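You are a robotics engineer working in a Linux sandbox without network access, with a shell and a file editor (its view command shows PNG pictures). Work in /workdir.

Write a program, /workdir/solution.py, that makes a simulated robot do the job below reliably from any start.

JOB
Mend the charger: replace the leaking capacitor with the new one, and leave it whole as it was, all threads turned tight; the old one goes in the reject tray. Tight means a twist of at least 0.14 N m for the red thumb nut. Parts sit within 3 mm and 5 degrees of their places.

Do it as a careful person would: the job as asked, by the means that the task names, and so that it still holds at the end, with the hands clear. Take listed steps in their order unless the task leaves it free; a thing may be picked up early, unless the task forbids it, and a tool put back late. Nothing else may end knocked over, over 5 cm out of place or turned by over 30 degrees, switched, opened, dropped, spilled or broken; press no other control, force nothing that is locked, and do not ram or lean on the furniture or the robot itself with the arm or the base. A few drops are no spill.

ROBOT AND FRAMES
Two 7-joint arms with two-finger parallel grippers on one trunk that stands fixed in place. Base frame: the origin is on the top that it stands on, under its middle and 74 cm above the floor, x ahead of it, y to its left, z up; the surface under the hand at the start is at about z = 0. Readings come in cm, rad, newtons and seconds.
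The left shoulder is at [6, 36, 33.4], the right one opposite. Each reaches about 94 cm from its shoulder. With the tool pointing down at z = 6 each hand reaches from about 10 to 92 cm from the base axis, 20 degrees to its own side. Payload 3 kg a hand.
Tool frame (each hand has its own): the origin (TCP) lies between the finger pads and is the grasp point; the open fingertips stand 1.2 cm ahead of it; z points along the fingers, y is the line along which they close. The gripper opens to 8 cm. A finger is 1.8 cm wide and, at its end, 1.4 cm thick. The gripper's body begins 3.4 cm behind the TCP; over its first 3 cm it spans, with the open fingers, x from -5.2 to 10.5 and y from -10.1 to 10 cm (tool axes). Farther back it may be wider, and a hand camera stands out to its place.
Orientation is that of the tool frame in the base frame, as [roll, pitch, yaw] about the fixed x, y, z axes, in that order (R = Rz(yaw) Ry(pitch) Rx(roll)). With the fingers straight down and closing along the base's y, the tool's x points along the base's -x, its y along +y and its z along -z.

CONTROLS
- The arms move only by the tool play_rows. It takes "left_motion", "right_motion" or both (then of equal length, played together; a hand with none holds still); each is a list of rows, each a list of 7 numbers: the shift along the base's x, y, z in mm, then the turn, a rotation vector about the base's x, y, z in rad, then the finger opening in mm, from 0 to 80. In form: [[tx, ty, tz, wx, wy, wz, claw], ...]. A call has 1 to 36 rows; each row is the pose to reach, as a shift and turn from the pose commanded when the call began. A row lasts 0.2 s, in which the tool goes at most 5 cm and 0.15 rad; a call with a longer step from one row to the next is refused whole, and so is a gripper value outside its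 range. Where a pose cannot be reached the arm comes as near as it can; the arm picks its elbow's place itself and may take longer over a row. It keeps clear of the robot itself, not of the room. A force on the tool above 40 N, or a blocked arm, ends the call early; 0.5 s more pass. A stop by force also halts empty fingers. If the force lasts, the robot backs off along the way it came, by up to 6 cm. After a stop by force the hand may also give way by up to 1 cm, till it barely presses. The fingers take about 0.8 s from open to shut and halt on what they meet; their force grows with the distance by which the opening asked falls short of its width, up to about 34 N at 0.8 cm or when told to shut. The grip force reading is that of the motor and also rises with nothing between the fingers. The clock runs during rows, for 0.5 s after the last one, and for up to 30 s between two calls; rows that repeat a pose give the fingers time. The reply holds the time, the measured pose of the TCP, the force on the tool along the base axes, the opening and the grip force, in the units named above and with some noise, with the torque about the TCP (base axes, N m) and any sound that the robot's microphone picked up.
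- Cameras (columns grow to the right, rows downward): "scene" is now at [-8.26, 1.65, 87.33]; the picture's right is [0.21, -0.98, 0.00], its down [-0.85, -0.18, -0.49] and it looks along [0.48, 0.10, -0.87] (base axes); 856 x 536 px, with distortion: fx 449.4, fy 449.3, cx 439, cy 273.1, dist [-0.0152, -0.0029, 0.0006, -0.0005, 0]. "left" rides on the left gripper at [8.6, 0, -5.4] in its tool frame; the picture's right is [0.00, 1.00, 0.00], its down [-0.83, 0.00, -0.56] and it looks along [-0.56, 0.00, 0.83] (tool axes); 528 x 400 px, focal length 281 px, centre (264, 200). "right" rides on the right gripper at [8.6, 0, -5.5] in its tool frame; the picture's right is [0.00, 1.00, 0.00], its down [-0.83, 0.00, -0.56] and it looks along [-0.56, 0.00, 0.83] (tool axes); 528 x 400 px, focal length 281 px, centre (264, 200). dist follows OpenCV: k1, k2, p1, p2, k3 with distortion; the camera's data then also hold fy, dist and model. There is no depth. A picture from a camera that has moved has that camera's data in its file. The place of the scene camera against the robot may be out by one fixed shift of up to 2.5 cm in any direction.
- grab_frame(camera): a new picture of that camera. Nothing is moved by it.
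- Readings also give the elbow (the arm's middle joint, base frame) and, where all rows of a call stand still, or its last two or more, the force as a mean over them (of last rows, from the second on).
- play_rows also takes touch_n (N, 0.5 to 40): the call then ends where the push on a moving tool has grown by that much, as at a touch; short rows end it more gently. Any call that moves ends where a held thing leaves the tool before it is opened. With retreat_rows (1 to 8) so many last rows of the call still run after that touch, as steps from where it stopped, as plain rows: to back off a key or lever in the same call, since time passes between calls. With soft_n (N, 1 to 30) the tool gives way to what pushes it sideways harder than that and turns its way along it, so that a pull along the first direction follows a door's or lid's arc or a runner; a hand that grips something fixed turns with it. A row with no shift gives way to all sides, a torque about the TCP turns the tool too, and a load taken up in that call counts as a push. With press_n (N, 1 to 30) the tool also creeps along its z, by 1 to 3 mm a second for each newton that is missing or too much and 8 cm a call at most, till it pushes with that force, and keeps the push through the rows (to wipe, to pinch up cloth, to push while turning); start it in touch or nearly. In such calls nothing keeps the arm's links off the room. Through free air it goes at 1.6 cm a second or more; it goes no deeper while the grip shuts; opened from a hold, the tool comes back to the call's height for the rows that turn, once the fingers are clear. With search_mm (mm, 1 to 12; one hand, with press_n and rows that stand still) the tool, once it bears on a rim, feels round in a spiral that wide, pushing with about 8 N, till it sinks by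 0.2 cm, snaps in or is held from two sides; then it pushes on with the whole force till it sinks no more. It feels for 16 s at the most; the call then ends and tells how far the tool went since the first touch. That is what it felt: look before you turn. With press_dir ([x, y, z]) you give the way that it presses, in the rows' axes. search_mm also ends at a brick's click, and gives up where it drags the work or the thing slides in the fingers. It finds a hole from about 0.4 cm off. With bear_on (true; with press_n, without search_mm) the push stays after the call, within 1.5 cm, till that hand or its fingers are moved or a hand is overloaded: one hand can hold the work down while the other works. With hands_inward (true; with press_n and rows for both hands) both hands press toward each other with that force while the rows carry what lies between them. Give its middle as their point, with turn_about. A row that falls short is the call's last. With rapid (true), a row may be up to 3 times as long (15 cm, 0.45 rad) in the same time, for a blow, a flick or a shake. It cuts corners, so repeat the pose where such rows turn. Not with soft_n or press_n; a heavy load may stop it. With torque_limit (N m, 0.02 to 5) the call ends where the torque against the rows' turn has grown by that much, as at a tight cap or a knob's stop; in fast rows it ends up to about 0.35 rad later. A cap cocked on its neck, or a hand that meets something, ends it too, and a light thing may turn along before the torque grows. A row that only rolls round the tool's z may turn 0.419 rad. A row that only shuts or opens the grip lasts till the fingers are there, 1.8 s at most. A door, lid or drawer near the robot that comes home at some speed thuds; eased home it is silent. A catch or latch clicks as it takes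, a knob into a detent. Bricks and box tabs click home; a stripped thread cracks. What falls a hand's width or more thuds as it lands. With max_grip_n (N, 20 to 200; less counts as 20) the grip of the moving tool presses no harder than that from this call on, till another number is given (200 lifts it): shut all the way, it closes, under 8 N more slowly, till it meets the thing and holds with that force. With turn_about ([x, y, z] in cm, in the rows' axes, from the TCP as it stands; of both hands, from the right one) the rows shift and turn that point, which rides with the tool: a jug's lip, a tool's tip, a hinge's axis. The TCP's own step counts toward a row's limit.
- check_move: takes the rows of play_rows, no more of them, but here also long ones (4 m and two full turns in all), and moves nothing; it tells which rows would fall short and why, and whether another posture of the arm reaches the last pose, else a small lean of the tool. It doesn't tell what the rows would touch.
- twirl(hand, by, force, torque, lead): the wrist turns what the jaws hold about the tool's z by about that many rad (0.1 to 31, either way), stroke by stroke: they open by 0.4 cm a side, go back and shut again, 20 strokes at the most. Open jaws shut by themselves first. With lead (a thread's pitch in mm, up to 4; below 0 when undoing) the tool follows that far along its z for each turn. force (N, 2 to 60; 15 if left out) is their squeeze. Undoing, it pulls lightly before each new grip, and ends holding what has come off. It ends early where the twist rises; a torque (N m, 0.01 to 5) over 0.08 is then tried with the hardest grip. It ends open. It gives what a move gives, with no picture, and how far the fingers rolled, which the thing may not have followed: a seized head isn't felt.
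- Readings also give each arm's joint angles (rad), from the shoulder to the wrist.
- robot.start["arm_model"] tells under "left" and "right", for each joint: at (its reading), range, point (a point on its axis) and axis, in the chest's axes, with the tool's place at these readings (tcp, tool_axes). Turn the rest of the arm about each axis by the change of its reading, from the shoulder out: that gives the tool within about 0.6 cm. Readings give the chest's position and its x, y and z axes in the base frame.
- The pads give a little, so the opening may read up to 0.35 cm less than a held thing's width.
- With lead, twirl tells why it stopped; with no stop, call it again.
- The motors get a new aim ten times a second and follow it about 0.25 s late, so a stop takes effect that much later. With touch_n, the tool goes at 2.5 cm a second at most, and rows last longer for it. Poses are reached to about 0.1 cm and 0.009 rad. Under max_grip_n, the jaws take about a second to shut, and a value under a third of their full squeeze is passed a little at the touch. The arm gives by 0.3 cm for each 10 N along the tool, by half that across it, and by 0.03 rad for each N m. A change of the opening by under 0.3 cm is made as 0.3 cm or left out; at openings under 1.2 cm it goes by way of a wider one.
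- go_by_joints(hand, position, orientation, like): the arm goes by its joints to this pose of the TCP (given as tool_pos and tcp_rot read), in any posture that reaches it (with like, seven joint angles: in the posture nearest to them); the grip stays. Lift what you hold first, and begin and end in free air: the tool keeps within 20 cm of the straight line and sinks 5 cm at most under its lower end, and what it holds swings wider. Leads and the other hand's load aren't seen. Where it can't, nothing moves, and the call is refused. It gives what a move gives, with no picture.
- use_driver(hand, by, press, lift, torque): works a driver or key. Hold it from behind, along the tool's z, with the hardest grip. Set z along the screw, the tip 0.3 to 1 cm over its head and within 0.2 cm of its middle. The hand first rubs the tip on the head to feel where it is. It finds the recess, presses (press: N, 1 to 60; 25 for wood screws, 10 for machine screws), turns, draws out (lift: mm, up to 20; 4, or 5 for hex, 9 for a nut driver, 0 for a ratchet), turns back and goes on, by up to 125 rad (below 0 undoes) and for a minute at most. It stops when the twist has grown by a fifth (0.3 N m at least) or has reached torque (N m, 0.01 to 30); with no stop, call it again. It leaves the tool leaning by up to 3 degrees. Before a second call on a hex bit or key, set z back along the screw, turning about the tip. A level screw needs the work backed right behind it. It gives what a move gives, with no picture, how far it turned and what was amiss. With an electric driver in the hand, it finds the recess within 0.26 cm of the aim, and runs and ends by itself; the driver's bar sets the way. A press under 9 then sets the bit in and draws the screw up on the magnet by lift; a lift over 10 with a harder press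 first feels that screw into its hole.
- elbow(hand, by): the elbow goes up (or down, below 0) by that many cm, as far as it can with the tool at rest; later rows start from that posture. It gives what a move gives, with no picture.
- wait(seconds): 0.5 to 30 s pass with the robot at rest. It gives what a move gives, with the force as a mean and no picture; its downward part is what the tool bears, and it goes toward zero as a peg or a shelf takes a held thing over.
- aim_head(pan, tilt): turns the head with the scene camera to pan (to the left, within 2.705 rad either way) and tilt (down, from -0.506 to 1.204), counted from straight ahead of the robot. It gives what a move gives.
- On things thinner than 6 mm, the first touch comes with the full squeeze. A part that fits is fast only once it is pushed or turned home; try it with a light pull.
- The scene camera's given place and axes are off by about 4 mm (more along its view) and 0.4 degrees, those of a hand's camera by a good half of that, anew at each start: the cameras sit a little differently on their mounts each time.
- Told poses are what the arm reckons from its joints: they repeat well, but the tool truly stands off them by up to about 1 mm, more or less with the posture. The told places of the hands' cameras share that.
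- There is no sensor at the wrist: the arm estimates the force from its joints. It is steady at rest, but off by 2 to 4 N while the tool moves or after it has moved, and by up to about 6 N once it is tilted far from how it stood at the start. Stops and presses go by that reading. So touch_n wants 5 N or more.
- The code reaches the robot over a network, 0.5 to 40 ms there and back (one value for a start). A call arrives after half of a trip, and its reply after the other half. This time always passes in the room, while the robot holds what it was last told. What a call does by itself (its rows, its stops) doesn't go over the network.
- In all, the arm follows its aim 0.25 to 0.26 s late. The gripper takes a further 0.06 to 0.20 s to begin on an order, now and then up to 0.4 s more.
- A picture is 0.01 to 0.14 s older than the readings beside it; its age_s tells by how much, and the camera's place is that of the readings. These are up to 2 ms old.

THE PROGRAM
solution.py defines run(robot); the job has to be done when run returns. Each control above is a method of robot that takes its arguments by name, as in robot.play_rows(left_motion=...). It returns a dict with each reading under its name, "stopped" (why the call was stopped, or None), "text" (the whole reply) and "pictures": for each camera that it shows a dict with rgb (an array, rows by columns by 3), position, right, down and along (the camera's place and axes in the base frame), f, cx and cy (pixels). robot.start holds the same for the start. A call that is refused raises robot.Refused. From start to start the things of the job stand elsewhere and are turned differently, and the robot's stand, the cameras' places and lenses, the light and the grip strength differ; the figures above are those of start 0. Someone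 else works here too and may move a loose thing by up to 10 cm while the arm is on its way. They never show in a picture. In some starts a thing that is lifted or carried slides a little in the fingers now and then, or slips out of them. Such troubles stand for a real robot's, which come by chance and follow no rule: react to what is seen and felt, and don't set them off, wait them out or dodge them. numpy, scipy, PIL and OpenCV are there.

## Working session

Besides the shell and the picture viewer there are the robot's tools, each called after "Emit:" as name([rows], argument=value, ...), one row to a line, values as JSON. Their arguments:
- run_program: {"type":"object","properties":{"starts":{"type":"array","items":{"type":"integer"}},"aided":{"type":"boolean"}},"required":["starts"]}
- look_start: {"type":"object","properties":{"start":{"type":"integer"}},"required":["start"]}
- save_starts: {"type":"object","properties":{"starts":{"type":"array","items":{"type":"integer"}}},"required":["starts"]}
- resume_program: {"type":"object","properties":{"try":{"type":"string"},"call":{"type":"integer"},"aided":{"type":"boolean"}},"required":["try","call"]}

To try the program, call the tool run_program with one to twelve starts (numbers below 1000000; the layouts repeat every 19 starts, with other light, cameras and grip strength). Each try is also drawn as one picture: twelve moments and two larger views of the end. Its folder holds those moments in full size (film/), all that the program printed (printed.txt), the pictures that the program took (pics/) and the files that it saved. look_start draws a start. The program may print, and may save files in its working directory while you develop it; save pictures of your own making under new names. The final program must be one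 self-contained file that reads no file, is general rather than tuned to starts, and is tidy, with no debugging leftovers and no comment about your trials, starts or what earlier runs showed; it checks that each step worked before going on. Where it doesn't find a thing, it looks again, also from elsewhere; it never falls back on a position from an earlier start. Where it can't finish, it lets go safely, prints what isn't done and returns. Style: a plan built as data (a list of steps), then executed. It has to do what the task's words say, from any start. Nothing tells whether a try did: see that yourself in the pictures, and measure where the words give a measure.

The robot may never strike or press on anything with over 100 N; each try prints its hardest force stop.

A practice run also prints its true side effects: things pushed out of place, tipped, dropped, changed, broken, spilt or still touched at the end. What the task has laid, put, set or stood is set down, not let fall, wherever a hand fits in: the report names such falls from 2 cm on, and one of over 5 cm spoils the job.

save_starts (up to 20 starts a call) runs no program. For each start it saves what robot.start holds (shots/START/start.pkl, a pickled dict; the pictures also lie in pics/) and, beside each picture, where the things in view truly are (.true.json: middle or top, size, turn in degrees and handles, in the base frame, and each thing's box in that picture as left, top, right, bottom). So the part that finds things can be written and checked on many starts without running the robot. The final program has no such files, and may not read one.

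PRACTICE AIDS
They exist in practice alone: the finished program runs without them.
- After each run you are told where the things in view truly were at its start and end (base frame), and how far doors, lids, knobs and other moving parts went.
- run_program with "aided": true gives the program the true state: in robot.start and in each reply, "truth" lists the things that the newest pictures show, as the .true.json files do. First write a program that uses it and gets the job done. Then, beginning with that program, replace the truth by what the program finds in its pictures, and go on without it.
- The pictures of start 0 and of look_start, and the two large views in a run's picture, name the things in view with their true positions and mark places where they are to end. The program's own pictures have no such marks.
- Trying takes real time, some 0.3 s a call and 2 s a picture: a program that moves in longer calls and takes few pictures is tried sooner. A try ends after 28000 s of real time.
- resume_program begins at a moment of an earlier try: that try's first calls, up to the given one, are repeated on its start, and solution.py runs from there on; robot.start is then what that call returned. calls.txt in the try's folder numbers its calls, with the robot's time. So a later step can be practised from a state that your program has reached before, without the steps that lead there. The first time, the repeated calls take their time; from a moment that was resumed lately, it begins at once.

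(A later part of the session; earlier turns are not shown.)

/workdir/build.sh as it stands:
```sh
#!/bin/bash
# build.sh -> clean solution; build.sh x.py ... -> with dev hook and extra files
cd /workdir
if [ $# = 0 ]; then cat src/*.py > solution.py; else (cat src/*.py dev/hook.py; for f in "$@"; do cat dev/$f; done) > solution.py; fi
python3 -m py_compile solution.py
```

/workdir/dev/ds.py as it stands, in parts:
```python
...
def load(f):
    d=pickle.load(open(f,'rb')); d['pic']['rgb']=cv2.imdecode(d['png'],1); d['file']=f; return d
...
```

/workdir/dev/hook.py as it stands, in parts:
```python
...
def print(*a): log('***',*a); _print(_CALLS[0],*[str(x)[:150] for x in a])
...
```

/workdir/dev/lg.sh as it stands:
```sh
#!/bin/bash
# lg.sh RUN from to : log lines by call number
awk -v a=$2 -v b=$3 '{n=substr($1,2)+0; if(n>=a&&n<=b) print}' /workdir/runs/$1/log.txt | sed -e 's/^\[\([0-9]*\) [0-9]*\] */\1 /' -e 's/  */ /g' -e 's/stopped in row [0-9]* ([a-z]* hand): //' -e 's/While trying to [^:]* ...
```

Emit:
run_program(starts=[225,228,229,133,149,130,111,137,156,76,60,105], aided=true)

```text
start 225: the program ran to its end; ended at 1399 s after 604 calls; force stops 0; side effects: none; picture: runs/079_start225/film.png
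truly, at the start (base frame, cm): regulator board middle [22.8, 20.0, 7.9], turned -90.0 degrees; slotted guard middle [22.8, 20.0, 9.5], turned -90.0 degrees; new capacitor middle [11.3, 17.3, 1.5], turned -106.0 degrees; red thumb nut middle [22.8, 25.8, 10.9], turned -90.0 degrees; red thumb nut middle [22.8, 14.2, 10.9], turned -90.0 degrees; reject tray top [27.9, -0.5, 0.4], turned 86.0 degrees; charger leaflet middle [46.4, 26.0, 13.3], turned -87.0 degrees
truly, at the end (base frame, cm): regulator board middle [22.6, 20.0, 7.9], turned -90.0 degrees; slotted guard middle [22.6, 20.0, 9.4], turned -90.0 degrees; new capacitor middle [22.6, 19.9, 4.2], turned 90.0 degrees; red thumb nut middle [22.6, 25.8, 10.9], turned -149.0 degrees; red thumb nut middle [22.7, 14.2, 10.9], turned 91.0 degrees; leaking capacitor middle [28.3, -1.2, 1.9], turned 97.0 degrees; reject tray top [27.9, -0.5, 0.4], turned 86.0 degrees; wiring chart middle [54.9, -43.0, 13.3], turned -90.0 degrees
442 While trying to put the guard back: the right hand cannot reach [14. -7.  2.].
604 The charger is mended.

start 228: the program ran to its end; ended at 1358 s after 579 calls; force stops 0; side effects: none; picture: runs/079_start228/film.png
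truly, at the start (base frame, cm): regulator board middle [32.8, 15.0, 7.9], turned -90.0 degrees; slotted guard middle [32.8, 15.0, 9.5], turned -90.0 degrees; new capacitor middle [24.1, 18.1, 1.5], turned 151.0 degrees; red thumb nut middle [32.8, 20.8, 10.9], turned -90.0 degrees; red thumb nut middle [32.8, 9.2, 10.9], turned -90.0 degrees; leaking capacitor middle [32.8, 15.0, 4.2], turned -90.0 degrees; reject tray top [38.5, -1.2, 0.4], turned 97.0 degrees; charger leaflet middle [56.7, 16.7, 13.3], turned -89.0 degrees; reject tray middle [38.5, -1.2, 1.4], turned -83.0 degrees; charger middle [36.0, 15.0, 5.6], turned -90.0 degrees; red plug middle [36.3, -26.2, 0.7], turned -20.0 degrees; yellow plug middle [32.6, -23.4, 0.7], turned -20.0 degrees; capacitor holder middle [25.1, 0.4, 0.6], turned -119.0 degrees; black plug middle [28.7, -24.2, 0.7], turned -20.0 degrees
truly, at the end (base frame, cm): regulator board middle [32.6, 15.1, 7.9], turned -90.0 degrees; spacer sleeve middle [32.6, 9.2, 8.5], turned -89.0 degrees; slotted guard middle [32.6, 15.1, 9.4], turned -90.0 degrees; new capacitor middle [32.6, 15.0, 4.2], turned 90.0 degrees; red thumb nut middle [32.7, 20.8, 10.9], turned -154.0 degrees; red thumb nut middle [32.7, 9.2, 10.9], turned 31.0 degrees; leaking capacitor middle [37.6, -0.5, 1.9], turned -74.0 degrees; reject tray top [38.5, -1.2, 0.4], turned 97.0 degrees; wiring chart middle [64.9, -48.0, 13.3], turned -90.0 degrees; red plug middle [36.3, -26.2, 0.7], turned -20.0 degrees; white plug middle [25.0, -25.4, 0.7], turned -20.0 degrees; black plug middle [28.7, -24.2, 0.7], turned -20.0 degrees; yellow plug middle [32.6, -23.4, 0.7], turned -20.0 degrees
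579 The charger is mended.

start 229: the program ran to its end; ended at 1322 s after 554 calls; force stops 0; side effects: none; picture: runs/079_start229/film.png
truly, at the start (base frame, cm): regulator board middle [22.8, 15.0, 7.9], turned -90.0 degrees; slotted guard middle [22.8, 15.0, 9.5], turned -90.0 degrees; new capacitor middle [12.3, 9.3, 1.5], turned 173.0 degrees; red thumb nut middle [22.8, 20.8, 10.9], turned -90.0 degrees; red thumb nut middle [22.8, 9.2, 10.9], turned -90.0 degrees; leaking capacitor middle [22.8, 15.0, 4.2], turned -90.0 degrees; reject tray top [34.2, -1.0, 0.4], turned 89.0 degrees; charger leaflet middle [51.0, 14.0, 13.3], turned -89.0 degrees; reject tray middle [34.2, -1.0, 1.4], turned -91.0 degrees; charger middle [26.0, 15.0, 5.6], turned -90.0 degrees
truly, at the end (base frame, cm): regulator board middle [22.8, 15.0, 7.9], turned -90.0 degrees; slotted guard middle [22.8, 15.0, 9.4], turned -90.0 degrees; new capacitor middle [22.8, 15.0, 4.2], turned 90.0 degrees; red thumb nut middle [22.7, 20.8, 10.9], turned -152.0 degrees; red thumb nut middle [22.7, 9.2, 10.9], turned 113.0 degrees; leaking capacitor middle [35.3, 0.3, 1.9], turned -177.0 degrees; reject tray top [34.2, -1.1, 0.4], turned 89.0 degrees; wiring chart middle [54.9, -48.0, 13.3], turned -90.0 degrees; red plug middle [26.3, -26.2, 0.7], turned -20.0 degrees
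255 While trying to put the leaking capacitor in the reject tray: the old capacitor slipped out of the fingers.
554 The charger is mended.

start 133: the program ran to its end; ended at 1322 s after 579 calls; force stops 0; side effects: none; picture: runs/079_start133/film.png
truly, at the start (base frame, cm): regulator board middle [32.8, 15.0, 7.9], turned -90.0 degrees; slotted guard middle [32.8, 15.0, 9.5], turned -90.0 degrees; new capacitor middle [24.1, 18.1, 1.5], turned 151.0 degrees; red thumb nut middle [32.8, 20.8, 10.9], turned -90.0 degrees; red thumb nut middle [32.8, 9.2, 10.9], turned -90.0 degrees; leaking capacitor middle [32.8, 15.0, 4.2], turned -90.0 degrees; reject tray top [38.5, -1.2, 0.4], turned 97.0 degrees; charger leaflet middle [56.7, 16.7, 13.3], turned -89.0 degrees; reject tray middle [38.5, -1.2, 1.4], turned -83.0 degrees; charger middle [36.0, 15.0, 5.6], turned -90.0 degrees; red plug middle [36.3, -26.2, 0.7], turned -20.0 degrees; yellow plug middle [32.6, -23.4, 0.7], turned -20.0 degrees; capacitor holder middle [25.1, 0.4, 0.6], turned -119.0 degrees
truly, at the end (base frame, cm): regulator board middle [32.7, 15.0, 7.9], turned -90.0 degrees; spacer sleeve middle [32.6, 20.8, 8.5], turned -96.0 degrees; slotted guard middle [32.6, 15.0, 9.4], turned -90.0 degrees; new capacitor middle [32.6, 14.9, 4.2], turned 89.0 degrees; red thumb nut middle [32.7, 20.8, 10.9], turned -155.0 degrees; red thumb nut middle [32.7, 9.2, 10.9], turned 26.0 degrees; leaking capacitor middle [38.0, -2.7, 1.9], turned 116.0 degrees; reject tray top [38.5, -1.2, 0.4], turned 97.0 degrees; wiring chart middle [64.9, -48.0, 13.3], turned -90.0 degrees; red plug middle [36.3, -26.2, 0.7], turned -20.0 degrees; white plug middle [25.0, -25.4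, 0.7], turned -20.0 degrees; black plug middle [28.7, -24.2, 0.7], turned -20.0 degrees; yellow plug middle [32.6, -23.4, 0.7], turned -20.0 degrees
579 The charger is mended.

start 149: the program ran to its end; ended at 1402 s after 623 calls; force stops 1, the hardest at 40 N; side effects: none; picture: runs/079_start149/film.png
truly, at the start (base frame, cm): regulator board middle [22.8, 20.0, 7.9], turned -90.0 degrees; slotted guard middle [22.8, 20.0, 9.5], turned -90.0 degrees; new capacitor middle [11.3, 17.3, 1.5], turned -106.0 degrees; red thumb nut middle [22.8, 25.8, 10.9], turned -90.0 degrees; red thumb nut middle [22.8, 14.2, 10.9], turned -90.0 degrees; leaking capacitor middle [22.8, 20.0, 4.2], turned -90.0 degrees; reject tray top [27.9, -0.5, 0.4], turned 86.0 degrees; charger leaflet middle [46.4, 26.0, 13.3], turned -87.0 degrees; reject tray middle [27.9, -0.5, 1.4], turned -94.0 degrees
truly, at the end (base frame, cm): regulator board middle [22.8, 20.1, 7.9], turned -90.0 degrees; slotted guard middle [22.8, 20.1, 9.4], turned -90.0 degrees; new capacitor middle [22.7, 20.0, 4.2], turned 90.0 degrees; red thumb nut middle [22.7, 25.8, 10.9], turned -145.0 degrees; red thumb nut middle [22.7, 14.2, 10.9], turned 94.0 degrees; leaking capacitor middle [26.8, -0.4, 1.9], turned 33.0 degrees; reject tray top [27.9, -0.5, 0.4], turned 86.0 degrees; wiring chart middle [54.9, -43.0, 13.3], turned -90.0 degrees
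318 While trying to plug in the new capacitor: the new capacitor is not where it was.
623 The charger is mended.

start 130: the program ran to its end; ended at 1455 s after 664 calls; force stops 0; side effects: none; picture: runs/079_start130/film.png
truly, at the start (base frame, cm): regulator board middle [22.8, 20.0, 7.9], turned -90.0 degrees; slotted guard middle [22.8, 20.0, 9.5], turned -90.0 degrees; new capacitor middle [11.3, 17.3, 1.5], turned -106.0 degrees; red thumb nut middle [22.8, 25.8, 10.9], turned -90.0 degrees; red thumb nut middle [22.8, 14.2, 10.9], turned -90.0 degrees; reject tray top [27.9, -0.5, 0.4], turned 86.0 degrees; charger leaflet middle [46.4, 26.0, 13.3], turned -87.0 degrees; reject tray middle [27.9, -0.5, 1.4], turned -94.0 degrees; charger middle [26.0, 20.0, 5.6], turned -90.0 degrees
truly, at the end (base frame, cm): regulator board middle [22.8, 20.0, 7.9], turned -90.0 degrees; slotted guard middle [22.8, 20.0, 9.4], turned -90.0 degrees; new capacitor middle [22.7, 19.9, 4.2], turned -89.0 degrees; red thumb nut middle [22.7, 25.7, 10.9], turned -153.0 degrees; red thumb nut middle [22.8, 14.1, 10.9], turned 119.0 degrees; leaking capacitor middle [27.4, -1.1, 1.9], turned 11.0 degrees; reject tray top [27.7, 0.1, 0.4], turned 89.0 degrees; wiring chart middle [54.9, -43.0, 13.3], turned -90.0 degrees
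321 While trying to plug in the new capacitor: the new capacitor slipped out of the fingers.
664 The charger is mended.

start 111: the program ran to its end; ended at 1358 s after 586 calls; force stops 0; side effects: none; picture: runs/079_start111/film.png
truly, at the start (base frame, cm): regulator board middle [22.8, 20.0, 7.9], turned -90.0 degrees; slotted guard middle [22.8, 20.0, 9.5], turned -90.0 degrees; new capacitor middle [11.3, 17.3, 1.5], turned -106.0 degrees; red thumb nut middle [22.8, 25.8, 10.9], turned -90.0 degrees; red thumb nut middle [22.8, 14.2, 10.9], turned -90.0 degrees; leaking capacitor middle [22.8, 20.0, 4.2], turned -90.0 degrees; reject tray top [27.9, -0.5, 0.4], turned 86.0 degrees; charger leaflet middle [46.4, 26.0, 13.3], turned -87.0 degrees; reject tray middle [27.9, -0.5, 1.4], turned -94.0 degrees
truly, at the end (base frame, cm): regulator board middle [22.7, 20.0, 7.9], turned -90.0 degrees; slotted guard middle [22.6, 20.1, 9.4], turned -90.0 degrees; new capacitor middle [22.7, 20.0, 4.2], turned 90.0 degrees; red thumb nut middle [22.7, 25.8, 10.9], turned -152.0 degrees; red thumb nut middle [22.7, 14.2, 10.9], turned 85.0 degrees; leaking capacitor middle [27.2, 0.3, 1.9], turned 4.0 degrees; reject tray top [27.9, -0.5, 0.4], turned 86.0 degrees; wiring chart middle [54.9, -43.0, 13.3], turned -90.0 degrees
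586 The charger is mended.

start 137: the program ran to its end; ended at 1314 s after 561 calls; force stops 0; side effects: none; picture: runs/079_start137/film.png
truly, at the start (base frame, cm): regulator board middle [22.8, 20.0, 7.9], turned -90.0 degrees; slotted guard middle [22.8, 20.0, 9.5], turned -90.0 degrees; new capacitor middle [15.2, -2.1, 1.5], turned 16.0 degrees; red thumb nut middle [22.8, 25.8, 10.9], turned -90.0 degrees; red thumb nut middle [22.8, 14.2, 10.9], turned -90.0 degrees; reject tray top [29.2, -1.9, 0.4], turned 74.0 degrees; charger leaflet middle [49.5, 22.4, 13.3], turned -80.0 degrees; reject tray middle [29.2, -1.9, 1.4], turned -106.0 degrees
truly, at the end (base frame, cm): regulator board middle [22.6, 20.0, 7.9], turned -90.0 degrees; slotted guard middle [22.6, 20.0, 9.4], turned -90.0 degrees; new capacitor middle [22.7, 20.0, 4.2], turned 90.0 degrees; red thumb nut middle [22.6, 25.8, 10.9], turned -145.0 degrees; red thumb nut middle [22.7, 14.2, 10.9], turned 107.0 degrees; leaking capacitor middle [30.5, -1.5, 1.9], turned -7.0 degrees; reject tray top [29.2, -1.9, 0.4], turned 74.0 degrees; wiring chart middle [54.9, -43.0, 13.3], turned -90.0 degrees
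561 The charger is mended.

start 156: the program ran to its end; ended at 1468 s after 684 calls; force stops 0; side effects: none; picture: runs/079_start156/film.png
truly, at the start (base frame, cm): regulator board middle [22.8, 20.0, 7.9], turned -90.0 degrees; slotted guard middle [22.8, 20.0, 9.5], turned -90.0 degrees; new capacitor middle [15.2, -2.1, 1.5], turned 16.0 degrees; red thumb nut middle [22.8, 25.8, 10.9], turned -90.0 degrees; red thumb nut middle [22.8, 14.2, 10.9], turned -90.0 degrees; leaking capacitor middle [22.8, 20.0, 4.2], turned -90.0 degrees; reject tray top [29.2, -1.9, 0.4], turned 74.0 degrees; charger leaflet middle [49.5, 22.4, 13.3], turned -81.0 degrees; reject tray middle [29.2, -1.9, 1.4], turned -106.0 degrees; charger middle [26.0, 20.0, 5.6], turned -90.0 degrees
truly, at the end (base frame, cm): regulator board middle [22.6, 20.1, 7.9], turned -90.0 degrees; slotted guard middle [22.6, 20.1, 9.4], turned -90.0 degrees; new capacitor middle [22.7, 20.0, 4.2], turned 89.0 degrees; red thumb nut middle [22.7, 25.8, 10.9], turned -151.0 degrees; red thumb nut middle [22.7, 14.2, 10.9], turned 57.0 degrees; leaking capacitor middle [29.4, -3.0, 1.9], turned 4.0 degrees; reject tray top [29.2, -1.9, 0.4], turned 74.0 degrees; wiring chart middle [54.9, -43.0, 13.3], turned -90.0 degrees
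313 While trying to plug in the new capacitor: the new capacitor slipped out of the fingers.
684 The charger is mended.

start 76: the program ran to its end; ended at 1563 s after 777 calls; force stops 0; side effects: none; picture: runs/079_start76/film.png
truly, at the start (base frame, cm): regulator board middle [32.8, 15.0, 7.9], turned -90.0 degrees; slotted guard middle [32.8, 15.0, 9.5], turned -90.0 degrees; new capacitor middle [24.1, 18.1, 1.5], turned 151.0 degrees; red thumb nut middle [32.8, 20.8, 10.9], turned -90.0 degrees; red thumb nut middle [32.8, 9.2, 10.9], turned -90.0 degrees; leaking capacitor middle [32.8, 15.0, 4.2], turned -90.0 degrees; reject tray top [38.5, -1.2, 0.4], turned 97.0 degrees; charger leaflet middle [56.7, 16.7, 13.3], turned -89.0 degrees; reject tray middle [38.5, -1.2, 1.4], turned -83.0 degrees; charger middle [36.0, 15.0, 5.6], turned -90.0 degrees; capacitor holder middle [25.1, 0.4, 0.6], turned -119.0 degrees
truly, at the end (base frame, cm): regulator board middle [32.7, 15.0, 7.9], turned -90.0 degrees; spacer sleeve middle [32.7, 20.8, 8.5], turned -92.0 degrees; slotted guard middle [32.7, 15.0, 9.4], turned -91.0 degrees; new capacitor middle [32.7, 15.0, 4.2], turned 90.0 degrees; red thumb nut middle [32.7, 20.8, 10.9], turned -149.0 degrees; red thumb nut middle [32.7, 9.2, 10.9], turned 57.0 degrees; leaking capacitor middle [36.4, -1.4, 2.8], turned 20.0 degrees; wiring chart middle [64.9, -48.0, 13.3], turned -90.0 degrees; red plug middle [36.3, -26.2, 0.7], turned -20.0 degrees; white plug middle [25.0, -25.4, 0.7], turned -20.0 degrees; black plug middle [28.7, -24.2, 0.7], turned -20.0 degrees; yellow plug middle [32.6, -23.4, 0.7], turned -20.0 degrees
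245 While trying to put the leaking capacitor in the reject tray: the old capacitor slipped out of the fingers.
278 While trying to put the leaking capacitor in the reject tray: the old capacitor slipped out of the fingers.
372 While trying to plug in the new capacitor: the blades of the new capacitor were not seen.
413 While trying to plug in the new capacitor: the new capacitor is not where it was.
614 While trying to put the guard back: the guard slipped out of the fingers.
777 The charger is mended.

start 60: the program ran to its end; ended at 1478 s after 678 calls; force stops 0; side effects: none; picture: runs/079_start60/film.png
truly, at the start (base frame, cm): regulator board middle [22.8, 15.0, 7.9], turned -90.0 degrees; slotted guard middle [22.8, 15.0, 9.5], turned -90.0 degrees; new capacitor middle [12.1, 14.3, 1.5], turned -30.0 degrees; red thumb nut middle [22.8, 20.8, 10.9], turned -90.0 degrees; red thumb nut middle [22.8, 9.2, 10.9], turned -90.0 degrees; leaking capacitor middle [22.8, 15.0, 4.2], turned -90.0 degrees; reject tray top [32.5, -3.2, 0.4], turned 92.0 degrees; charger leaflet middle [52.4, 20.7, 13.3], turned -88.0 degrees; reject tray middle [32.5, -3.2, 1.4], turned -88.0 degrees; charger middle [26.0, 15.0, 5.6], turned -90.0 degrees
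truly, at the end (base frame, cm): regulator board middle [22.7, 15.0, 7.9], turned -89.0 degrees; spacer sleeve middle [22.7, 20.7, 8.5], turned 39.0 degrees; spacer sleeve middle [22.8, 9.2, 8.5], turned -89.0 degrees; slotted guard middle [22.7, 15.0, 9.4], turned -90.0 degrees; new capacitor middle [22.7, 14.9, 4.2], turned 90.0 degrees; red thumb nut middle [22.7, 20.7, 10.9], turned -148.0 degrees; red thumb nut middle [22.8, 9.1, 10.9], turned 99.0 degrees; leaking capacitor middle [33.5, -1.9, 1.9], turned -82.0 degrees; reject tray top [32.6, -3.2, 0.4], turned 92.0 degrees; wiring chart middle [54.9, -48.0, 13.3], turned -90.0 degrees; red plug middle [26.3, -26.2, 0.7], turned -20.0 degrees
395 While trying to put the second sleeve back: the second sleeve slipped out of the fingers.
678 The charger is mended.

start 105: the program ran to its end; ended at 1381 s after 592 calls; force stops 0; side effects: none; picture: runs/079_start105/film.png
truly, at the start (base frame, cm): regulator board middle [27.8, 15.0, 7.9], turned -90.0 degrees; slotted guard middle [27.8, 15.0, 9.5], turned -90.0 degrees; new capacitor middle [17.9, 13.3, 1.5], turned 37.0 degrees; red thumb nut middle [27.8, 20.8, 10.9], turned -90.0 degrees; red thumb nut middle [27.8, 9.2, 10.9], turned -90.0 degrees; leaking capacitor middle [27.8, 15.0, 4.2], turned -90.0 degrees; reject tray top [34.0, -5.5, 0.4], turned 86.0 degrees; charger leaflet middle [54.3, 11.9, 13.3], turned -95.0 degrees; reject tray middle [34.0, -5.5, 1.4], turned -94.0 degrees; charger middle [31.0, 15.0, 5.6], turned -90.0 degrees
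truly, at the end (base frame, cm): regulator board middle [27.8, 15.1, 7.9], turned -90.0 degrees; slotted guard middle [27.7, 15.1, 9.4], turned -90.0 degrees; new capacitor middle [27.7, 15.1, 4.2], turned 90.0 degrees; red thumb nut middle [27.7, 20.8, 10.9], turned -151.0 degrees; red thumb nut middle [27.7, 9.2, 10.9], turned 29.0 degrees; leaking capacitor middle [33.2, -3.9, 1.9], turned -86.0 degrees; reject tray top [34.0, -5.5, 0.4], turned 86.0 degrees; wiring chart middle [59.9, -48.0, 13.3], turned -90.0 degrees; red plug middle [31.3, -26.2, 0.7], turned -20.0 degrees; yellow plug middle [27.6, -23.4, 0.7], turned -20.0 degrees; black plug middle [23.7, -24.2, 0.7], turned -20.0 degrees; white plug middle [20.0, -25.4, 0.7], turned -20.0 degrees
592 The charger is mended.
```

```bash
cd /workdir; grep -m1 -B6 -A2 "stops so far" runs/079_start149/log.txt | cut -c1-330; echo; dev/lg.sh 079_start76 225 330 140 | grep -v "find charger"; echo;  dev/lg.sh 079_start225 425 460 140; python3 - <<'E'
import pickle,glob,cv2,numpy as np
ims=[]
for f in sorted(glob.glob('/workdir/runs/079_start76/v*.pkl')):
    d=pickle.load(open(f,'rb'))
    if 'is_tray_filled' in d['tag'] or (d['step']==10 and 'find' in d['tag'] and d['call']>300): ims.append((d['call'],cv2.imdecode(d['png'],1)[:,:,::-1]))
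print([c for c,_ in ims]); 
L=[pickle.load(open(f,'rb')) for f in sorted(glob.glob('/workdir/runs/079_start76/v*.pkl'))]; L=[d for d in L if d['step']==10][-2:]
cv2.imwrite('/tmp/m.png',np.hstack([cv2.imdecode(d['png'],1)[:,:,::-1] for d in L]))
E
```

```text
[138 504] STEP 6 lift off the guard j [ 1.3  0.2 -0.1  1.1]
[142 509]    find charger [25.93 20.02  5.6 ] yaw89.6 tilt0.0 err[-0.07  0.02  0.  ] true -90.0/0
[146 512]    confirm charger d[-0.03 -0.03  0.  ] dyaw0.2 s0.85
[151 519]    take hold[-0.03  0.    1.68] rot[ 0.  -0.2 -0. ] gap5.46
[156 523]    choose_place [14.  -7.   1.7] yaw105 lean0 tilt0 rest0
[160 533]    play_rows z1.66 F [-0.3, 4.9, -1.1] gap 5.46 stopped in row 17 (right hand): TOUCH 
[161 534]    play_rows z1.53 F [1.0, 0.2, 0.1] gap 6.97 stops so far: 1, the hardest at 40 N | stopped in row 1 (right hand): the force on the tool passed its limit at 40 N (the readings are from after the stop) 
[163 536]    set_down guard s0.91 [14.16 -6.87  0.8 ] yaw104.9 tilt0.0 err[-0.04  0.03  0.  ] true -75.0/0
[163 536] STEP 7 lift off the first sleeve j [ 1.5  0.1 -0.1 -0.9]

227 set_down board s0.79 [14.12 12.94 2.8 ] yaw90.5 err[ 0.02 -0.16 -0.1 ] true -89.0/0
227 STEP 10 put the leaking capacitor in the reject tray j [ 1.4 0.4 0. -0.2]
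231 find reject tray [38.48 -1.35 1.4 ] yaw97.3 err[-0.02 -0.15 -0. ] true -83.0/0
239 confirm charger d[ 0.05 -0.05 0. ] dyaw-0.1 s0.72
243 take hold[0.07 0. 3.64] rot[ 0. -0.1 -0.3] gap2.88
244 play_rows z7.60 F [0.3, 0.2, -1.0] gap 2.88 heard: pop 
245 play_rows z9.60 F [0.0, -0.1, -0.3] gap 1.97 the held thing left the tool 
245 *** the old capacitor slipped out of the fingers.
249 find reject tray [38.5 -1.35 1.4 ] yaw97.3 err[ 0. -0.15 -0. ] true -83.0/0
265 examine old capacitor at [32. 12. 4.] s0.86/m60/t57/z2.1 s0.84/m58/t57/z2.1 s0.38/m18/t90/z2.5 n24 1s [32.61 12.24 4.36] yaw-84.2 tilt56
265 find old capacitor [32.61 12.24 4.36] yaw-84.2 tilt56.5 err[-0.09 -0.46 0.16] true -90.0/55
266 choose_grasp right move it w2.9 [32.6 11.4 5.5] yaw91 lean25 awk0.5
270 confirm old capacitor d[ 0.09 -0.01 0. ] dyaw-1.3 s0.60
273 take hold[-3.2 -0. 0.92] rot[-135.3 3.2 -116. ] gap2.88
276 place_in_tray [36.9 -1.6 3.1] yaw7 lean5
278 play_rows z10.35 F [-0.5, -1.3, -0.6] gap 1.97 heard: thud | the held thing left the tool 
278 *** the old capacitor slipped out of the fingers.
282 find reject tray [38.41 -1.36 1.4 ] yaw97.6 err[ 0.01 -0.16 -0. ] true -82.0/0
294 examine old capacitor at [46. -0. 2.] s0.71/m43/t0/z-0.0 s0.71/m43/t180/z-0.0 s0.69/m42/t0/z-0.0 n14 1s [45.87 -0.24 1.97] yaw37.2 err[-
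294 find old capacitor [45.87 -0.24 1.97] yaw37.2 err[-0.03 -0.04 -0.43] true 22.0/180
295 choose_grasp right move it w2.9 [45.4 -0.3 3.6] yaw7 lean-25 awk0.0
299 confirm old capacitor d[-0.17 -0.04 0. ] dyaw-0.1 s0.47
302 take hold[1.05 0. 3.48] rot[ 6.5 24.4 29.5] gap2.88
305 place_in_tray [38. -1.4 4.6] yaw8 lean-0
306 elbow z7.14 F [-1.2, -0.5, -0.9] gap 2.88 right hand OOR: row 1 
309 confirm reject tray d[0.04 0.06 0. ] dyaw0.1 s0.75
311 play_rows z4.63 F [-0.7, 0.0, 0.6] gap 2.88 TOUCH 
317 find reject tray [38.39 -1.34 1.4 ] yaw97.6 err[-0.01 -0.14 -0. ] true -82.0/0
317 STEP 11 gather what has gone astray j [ 0.6 0. 0.2 -0.8]
317 STEP 12 plug in the new capacitor j [ 0.6 0. 0.2 -0.8]
325 find new capacitor [24.29 17.82 1.5 ] yaw-30.1 tilt90.0 err[ 0.19 -0.28 0. ] true 151.0/90
326 choose_grasp right move it w2.9 [24.4 17.8 1.7] yaw150 lean-0 awk0.0
330 confirm new capacitor d[ 0.05 -0.01 0. ] dyaw0.4 s0.87

426 play_rows z9.04 F [2.6, -2.4, -0.7] gap 1.46 TOUCH 
426 slide_home first sleeve left -0.04 F[ 2.6 -2.4 -0.7]
428 STEP 16 put the guard back j [ 0.7 0.3 0.5 -0.1]
432 find charger [25.83 19.96 5.6 ] yaw90.0 err[-0.07 -0.04 -0. ] true -90.0/0
436 find guard [13.84 -7.06 0.8 ] yaw105.1 err[-0.06 -0.06 0. ] true -75.0/0
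437 choose_grasp right fit it w5.5 [13.8 -7.1 1.6] yaw105 lean-0 awk0.0
441 confirm guard d[-0.01 0.04 0. ] dyaw0.2 s0.90
442 play_rows z4.07 F [1.1, 0.8, 0.3] gap 6.97 right hand OOR: row 4 (row 4: the arm would meet the robot's body; short by 0.5 cm and 0.0 ra
442 *** the right hand cannot reach [14. -7. 2.].
449 find charger [25.81 19.99 5.6 ] yaw90.0 err[-0.09 -0.01 -0. ] true -90.0/0
453 find guard [13.86 -7.07 0.8 ] yaw105.0 err[-0.04 -0.07 -0. ] true -75.0/0
454 choose_grasp right fit it w5.5 [13.9 -7.1 1.6] yaw105 lean-0 awk0.0
458 confirm guard d[-0.01 0.02 0. ] dyaw0.1 s0.95
[317]
```

View /tmp/m.png

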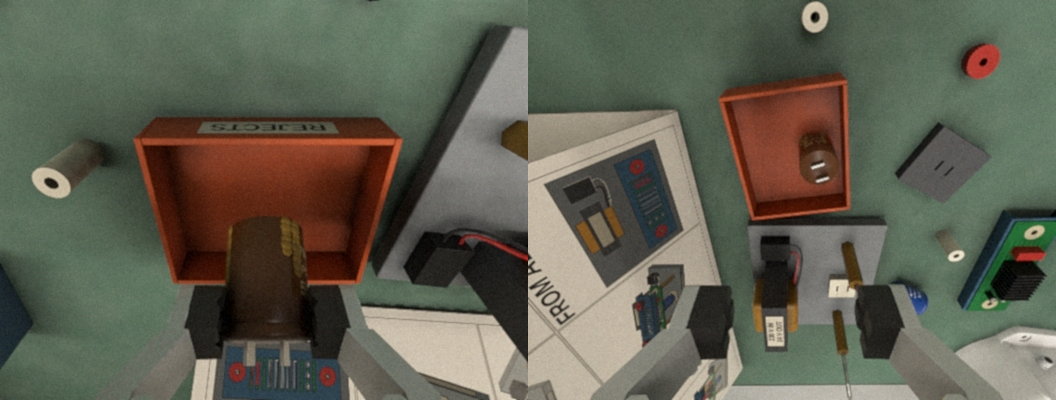

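```bash
cd /workdir; cat > dev/pv.py <<'E'
# pv.py RUN:CALL ... -> /tmp/m.png: the last picture at or before each call
import sys,pickle,glob,cv2,numpy as np
ims=[]
for a in sys.argv[1:]:
    r,c=a.split(':'); L=[d for d in(pickle.load(open(f,'rb')) for f in sorted(glob.glob('/workdir/runs/%s/v*.pkl'%r))) if d['call']<=int(c)]
    im=np.ascontiguousarray(cv2.imdecode(L[-1]['png'],1)[:,:,::-1]); cv2.putText(im,'%s %d'%(r,L[-1]['call']),(4,14),0,.5,(0,255,255),1); ims.append(im)
if len(ims)%2: ims.append(ims[0]*0)
cv2.imwrite('/tmp/m.png',np.vstack([np.hstack(ims[i:i+2]) for i in range(0,len(ims),2)]))
E
python3 dev/pv.py 079_start149:163 079_start225:441; sed -n '/^1[56][0-9] /p' runs/079_start149/joints.txt | awk -F'[][]' '{print $1, $2, "|", $4}' | tail -9;  sed -n '/^4[4-6][0-9] /p' runs/079_start225/joints.txt | awk -F'[][]' '{print $1, $2, "|", $4}' | head -16; grep -h "^\[442 " runs/079_start225/log.txt | head -1| cut -c1-400;  grep -h "choose_place \[14\. *-7" runs/0[5-7]*/log.txt | wc -l; grep -l "choose_place \[14\. *-7" runs/0[5-7]*/log.txt | tr '\n' ' '
```

```text
153 play_  23. 20. 15. |  1.4  0.4 -0.1  2.1  0.1  0.7 -0.3
155 play_  23. 20. 18. |  1.4  0.3 -0.1  2.1  0.1  0.8 -0.3
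158 play_  14. -7.  6. |  1.7  0.1 -0.3  3.   0.3  0.1 -0.8
159 play_  14. -7.  4. |  1.4  0.2  0.   3.   0.5  0.  -0.9
160 play_  14. -7.  2. |  1.3  0.3  0.2  2.9  0.6 -0.1 -1. 
161 play_  14. -7.  2. |  1.3  0.3  0.2  2.9  0.6 -0.1 -0.9
162 play_  14. -7.  5. |  1.5  0.1 -0.1  3.   0.5  0.  -0.9
166 play_  26. 15. 18. |  1.7  0.2 -0.5  2.2  0.2  0.7 -0.5
168 play_  26. 15. 18. |  1.7  0.2 -0.5  2.2  0.2  0.7 -0.5
440 play_  14. -7.  6. | -0.6 -0.2  2.2  2.9  1.1  0.2 -1.3
442 play_  14. -7.  4. | -1.1 -0.2  2.6  2.9  1.1  0.1 -1.3
444 play_  49. -6. 37. | -1.2  0.3  2.   2.1 -0.3  1.2  0.3
445 go_by  49. -6. 37. |  0.5 -0.1  0.1  2.1  0.   1.2 -0. 
448 play_  26. 15. 18. |  0.9  0.2  0.3  2.2 -0.1  0.7 -0.3
452 play_  16. -7. 18. |  1.1 -0.5  0.2  3.   0.2  0.6 -2. 
455 play_  16. -7. 18. |  1.1 -0.5  0.2  3.   0.2  0.6 -2. 
457 play_  14. -7.  6. |  0.7  0.1  0.4  3.  -0.5  0.1 -0.2
459 play_  14. -7.  2. |  1.2  0.3 -0.1  2.9 -1.  -0.   0.2
460 play_  14. -7.  2. |  1.2  0.3 -0.2  2.9 -1.  -0.1  0.2
461 play_  14. -7.  2. |  1.2  0.3 -0.1  2.9 -1.  -0.   0.2
462 play_  14. -7.  2. |  1.2  0.3 -0.2  2.9 -1.  -0.1  0.2
463 play_  14. -7.  2. |  1.2  0.3 -0.2  2.9 -1.  -0.1  0.3
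464 play_  14. -7.  4. |  1.   0.2  0.1  2.9 -0.9  0.   0.1
466 play_  23. 20. 15. |  0.7  0.4  0.6  2.1 -0.4  0.7 -0. 
468 play_  23. 20. 12. |  0.7  0.5  0.6  2.1 -0.4  0.7  0. 
[442 914]    play_rows z4.07 F [1.1, 0.8, 0.3] gap 6.97 right hand out of reach, approached as far as the arm can: row 4 (row 4: the arm would meet the robot's body; short by 0.5 cm and 0.0 rad) 
6
runs/064_start111/log.txt runs/079_start111/log.txt runs/079_start130/log.txt runs/079_start149/log.txt runs/079_start225/log.txt 
```

View /tmp/m.png

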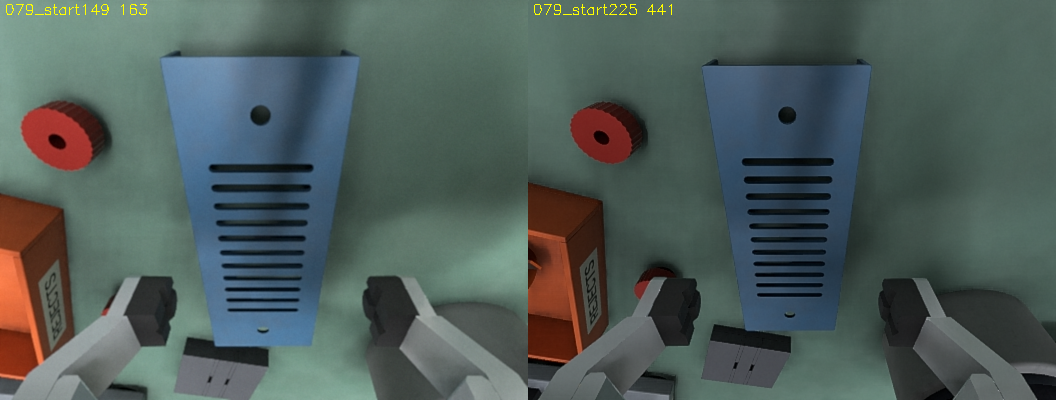

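```bash
cd /workdir; for r in 067_start149 067_start168 079_start149 079_start111 067_start137 079_start137 072_start229 079_start229 046_start60 079_start60; do echo $r $(grep "choose_place" runs/$r/log.txt | head -7 | sed -e 's/.*choose_place \[ *\([-0-9.]*\) *\([-0-9.]*\) *[-0-9. ]*\] yaw\([-0-9]*\).*/(\1,\2,\3)/' | tr '\n' ' '); done; cat dev/park.py | head -40
```

```text
067_start149 (22.,-9.9,90) (20.1,-0.,0) (15.,-7.1,105) (30.,-9.,90) (20.,6.,30) (15.,-7.,105) (28.9,-13.,-165)
067_start168 (22.,-10.,90) (19.9,0.,-0) (15.,-7.,105) (30.,-9.,90) (20.,6.,30) (15.,-7.,105) (27.9,-15.,0)
079_start149 (22.,-9.9,90) (20.2,-0.,-0) (14.,-7.,105) (30.,-9.,90) (20.,6.,30) (14.2,-6.9,105) (27.9,-14.,-0)
079_start111 (22.,-9.9,90) (20.1,5.,30) (14.,-7.,105) (30.,-9.,90) (15.,12.,60) (14.,-7.,105) (27.9,-14.,-0)
067_start137 (21.,6.2,105) (30.,8.1,90) (20.,-10.,165) (17.,6.,180) (24.9,6.1,135) (20.3,-9.9,165) (19.,0.5,90)
079_start137 (20.1,6.1,60) (30.,8.2,90) (19.9,-10.,165) (15.,5.,60) (25.,6.,135) (20.3,-9.9,165)
072_start229 (14.,2.9,60) (25.,-5.,-0) (25.,-5.,-0) (28.,-14.,15) (24.,1.,90) (24.,-9.,105) (28.,-14.,15)
079_start229 (15.,2.,180) (25.,-5.,0) (28.,-14.,15) (24.,0.1,75) (24.,-9.,105) (28.,-14.1,15)
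046_start60 (32.,-13.2,90) (12.,-5.1,120) (20.,-5.,60) (25.,-9.,150) (23.,30.,135) (20.2,-5.,60) (12.,-15.5,-90)
079_start60 (32.,-13.,90) (12.,-6.1,120) (20.,-5.,60) (25.,-9.,150) (23.,29.,135) (20.2,-5.,61) (27.,-15.,30)
exec(open('/workdir/dev/vis.py').read())
import time
S=pickle.load(open('/workdir/runs/019_start2/s00.pkl','rb'))
class Rb:
    start={'arm_model':S['arm_model'],'chest position':[0,0,33.4],'left_finger_gap':8,'right_finger_gap':8}
def mender(r,n=11):
    vs=runviews(r)[:n]; m=Mender(Rb); b=m.bench; [b.note(v) for v in vs]
    for t in (b.charger,b.tray,b.parts['new capacitor']):
        for v in vs:
            if t.offset is None: t.offset=b.recognise(t,v)
    return m,vs
def topmap(m,sc=3):
    h=m.bench.relief(); im=cv2.applyColorMap((np.minimum(h,12)*21).astype(np.uint8),cv2.COLORMAP_JET)
    return cv2.resize(im[::-1,::-1],None,fx=sc,fy=sc,interpolation=cv2.INTER_NEAREST)
if __name__=='__main__':
  ims=[]
  for r in sorted(glob.glob('runs/018*'))+sorted(glob.glob('runs/019*')):
    m,vs=mender(r); b=m.bench; out=[]
    t0=time.time(); m.right.can_reach=lambda t:True; m.share_out_the_mat()
    for n,p in b.parts.items():
        if n=='old capacitor': continue
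        out.append('NONE '+n if p.parking is None else '%s%d,%d,%d'%(n[0],*place_of(p.parking)[:2].round(),round(math.degrees(yaw_of(p.parking)))))
        if p.parking is not None and n!='new capacitor': p.carrier,p.offset=None,p.parking
    print(r,out,'%.1fs'%(time.time()-t0)); ims.append(label(topmap(m,sc=2),r))
  sheet(ims,4)
```

```bash
cd /workdir; ./build.sh; python3 dev/unused.py; awk 'length>120' solution.py | wc -l; wc -l solution.py; grep -n "open(\|pickle\|truth" solution.py; cp solution.py /tmp/clean_080.py; rm -rf /tmp/src_080; cp -r src /tmp/src_080
```

```text
local note clear
local note clear
0
1842 solution.py
```

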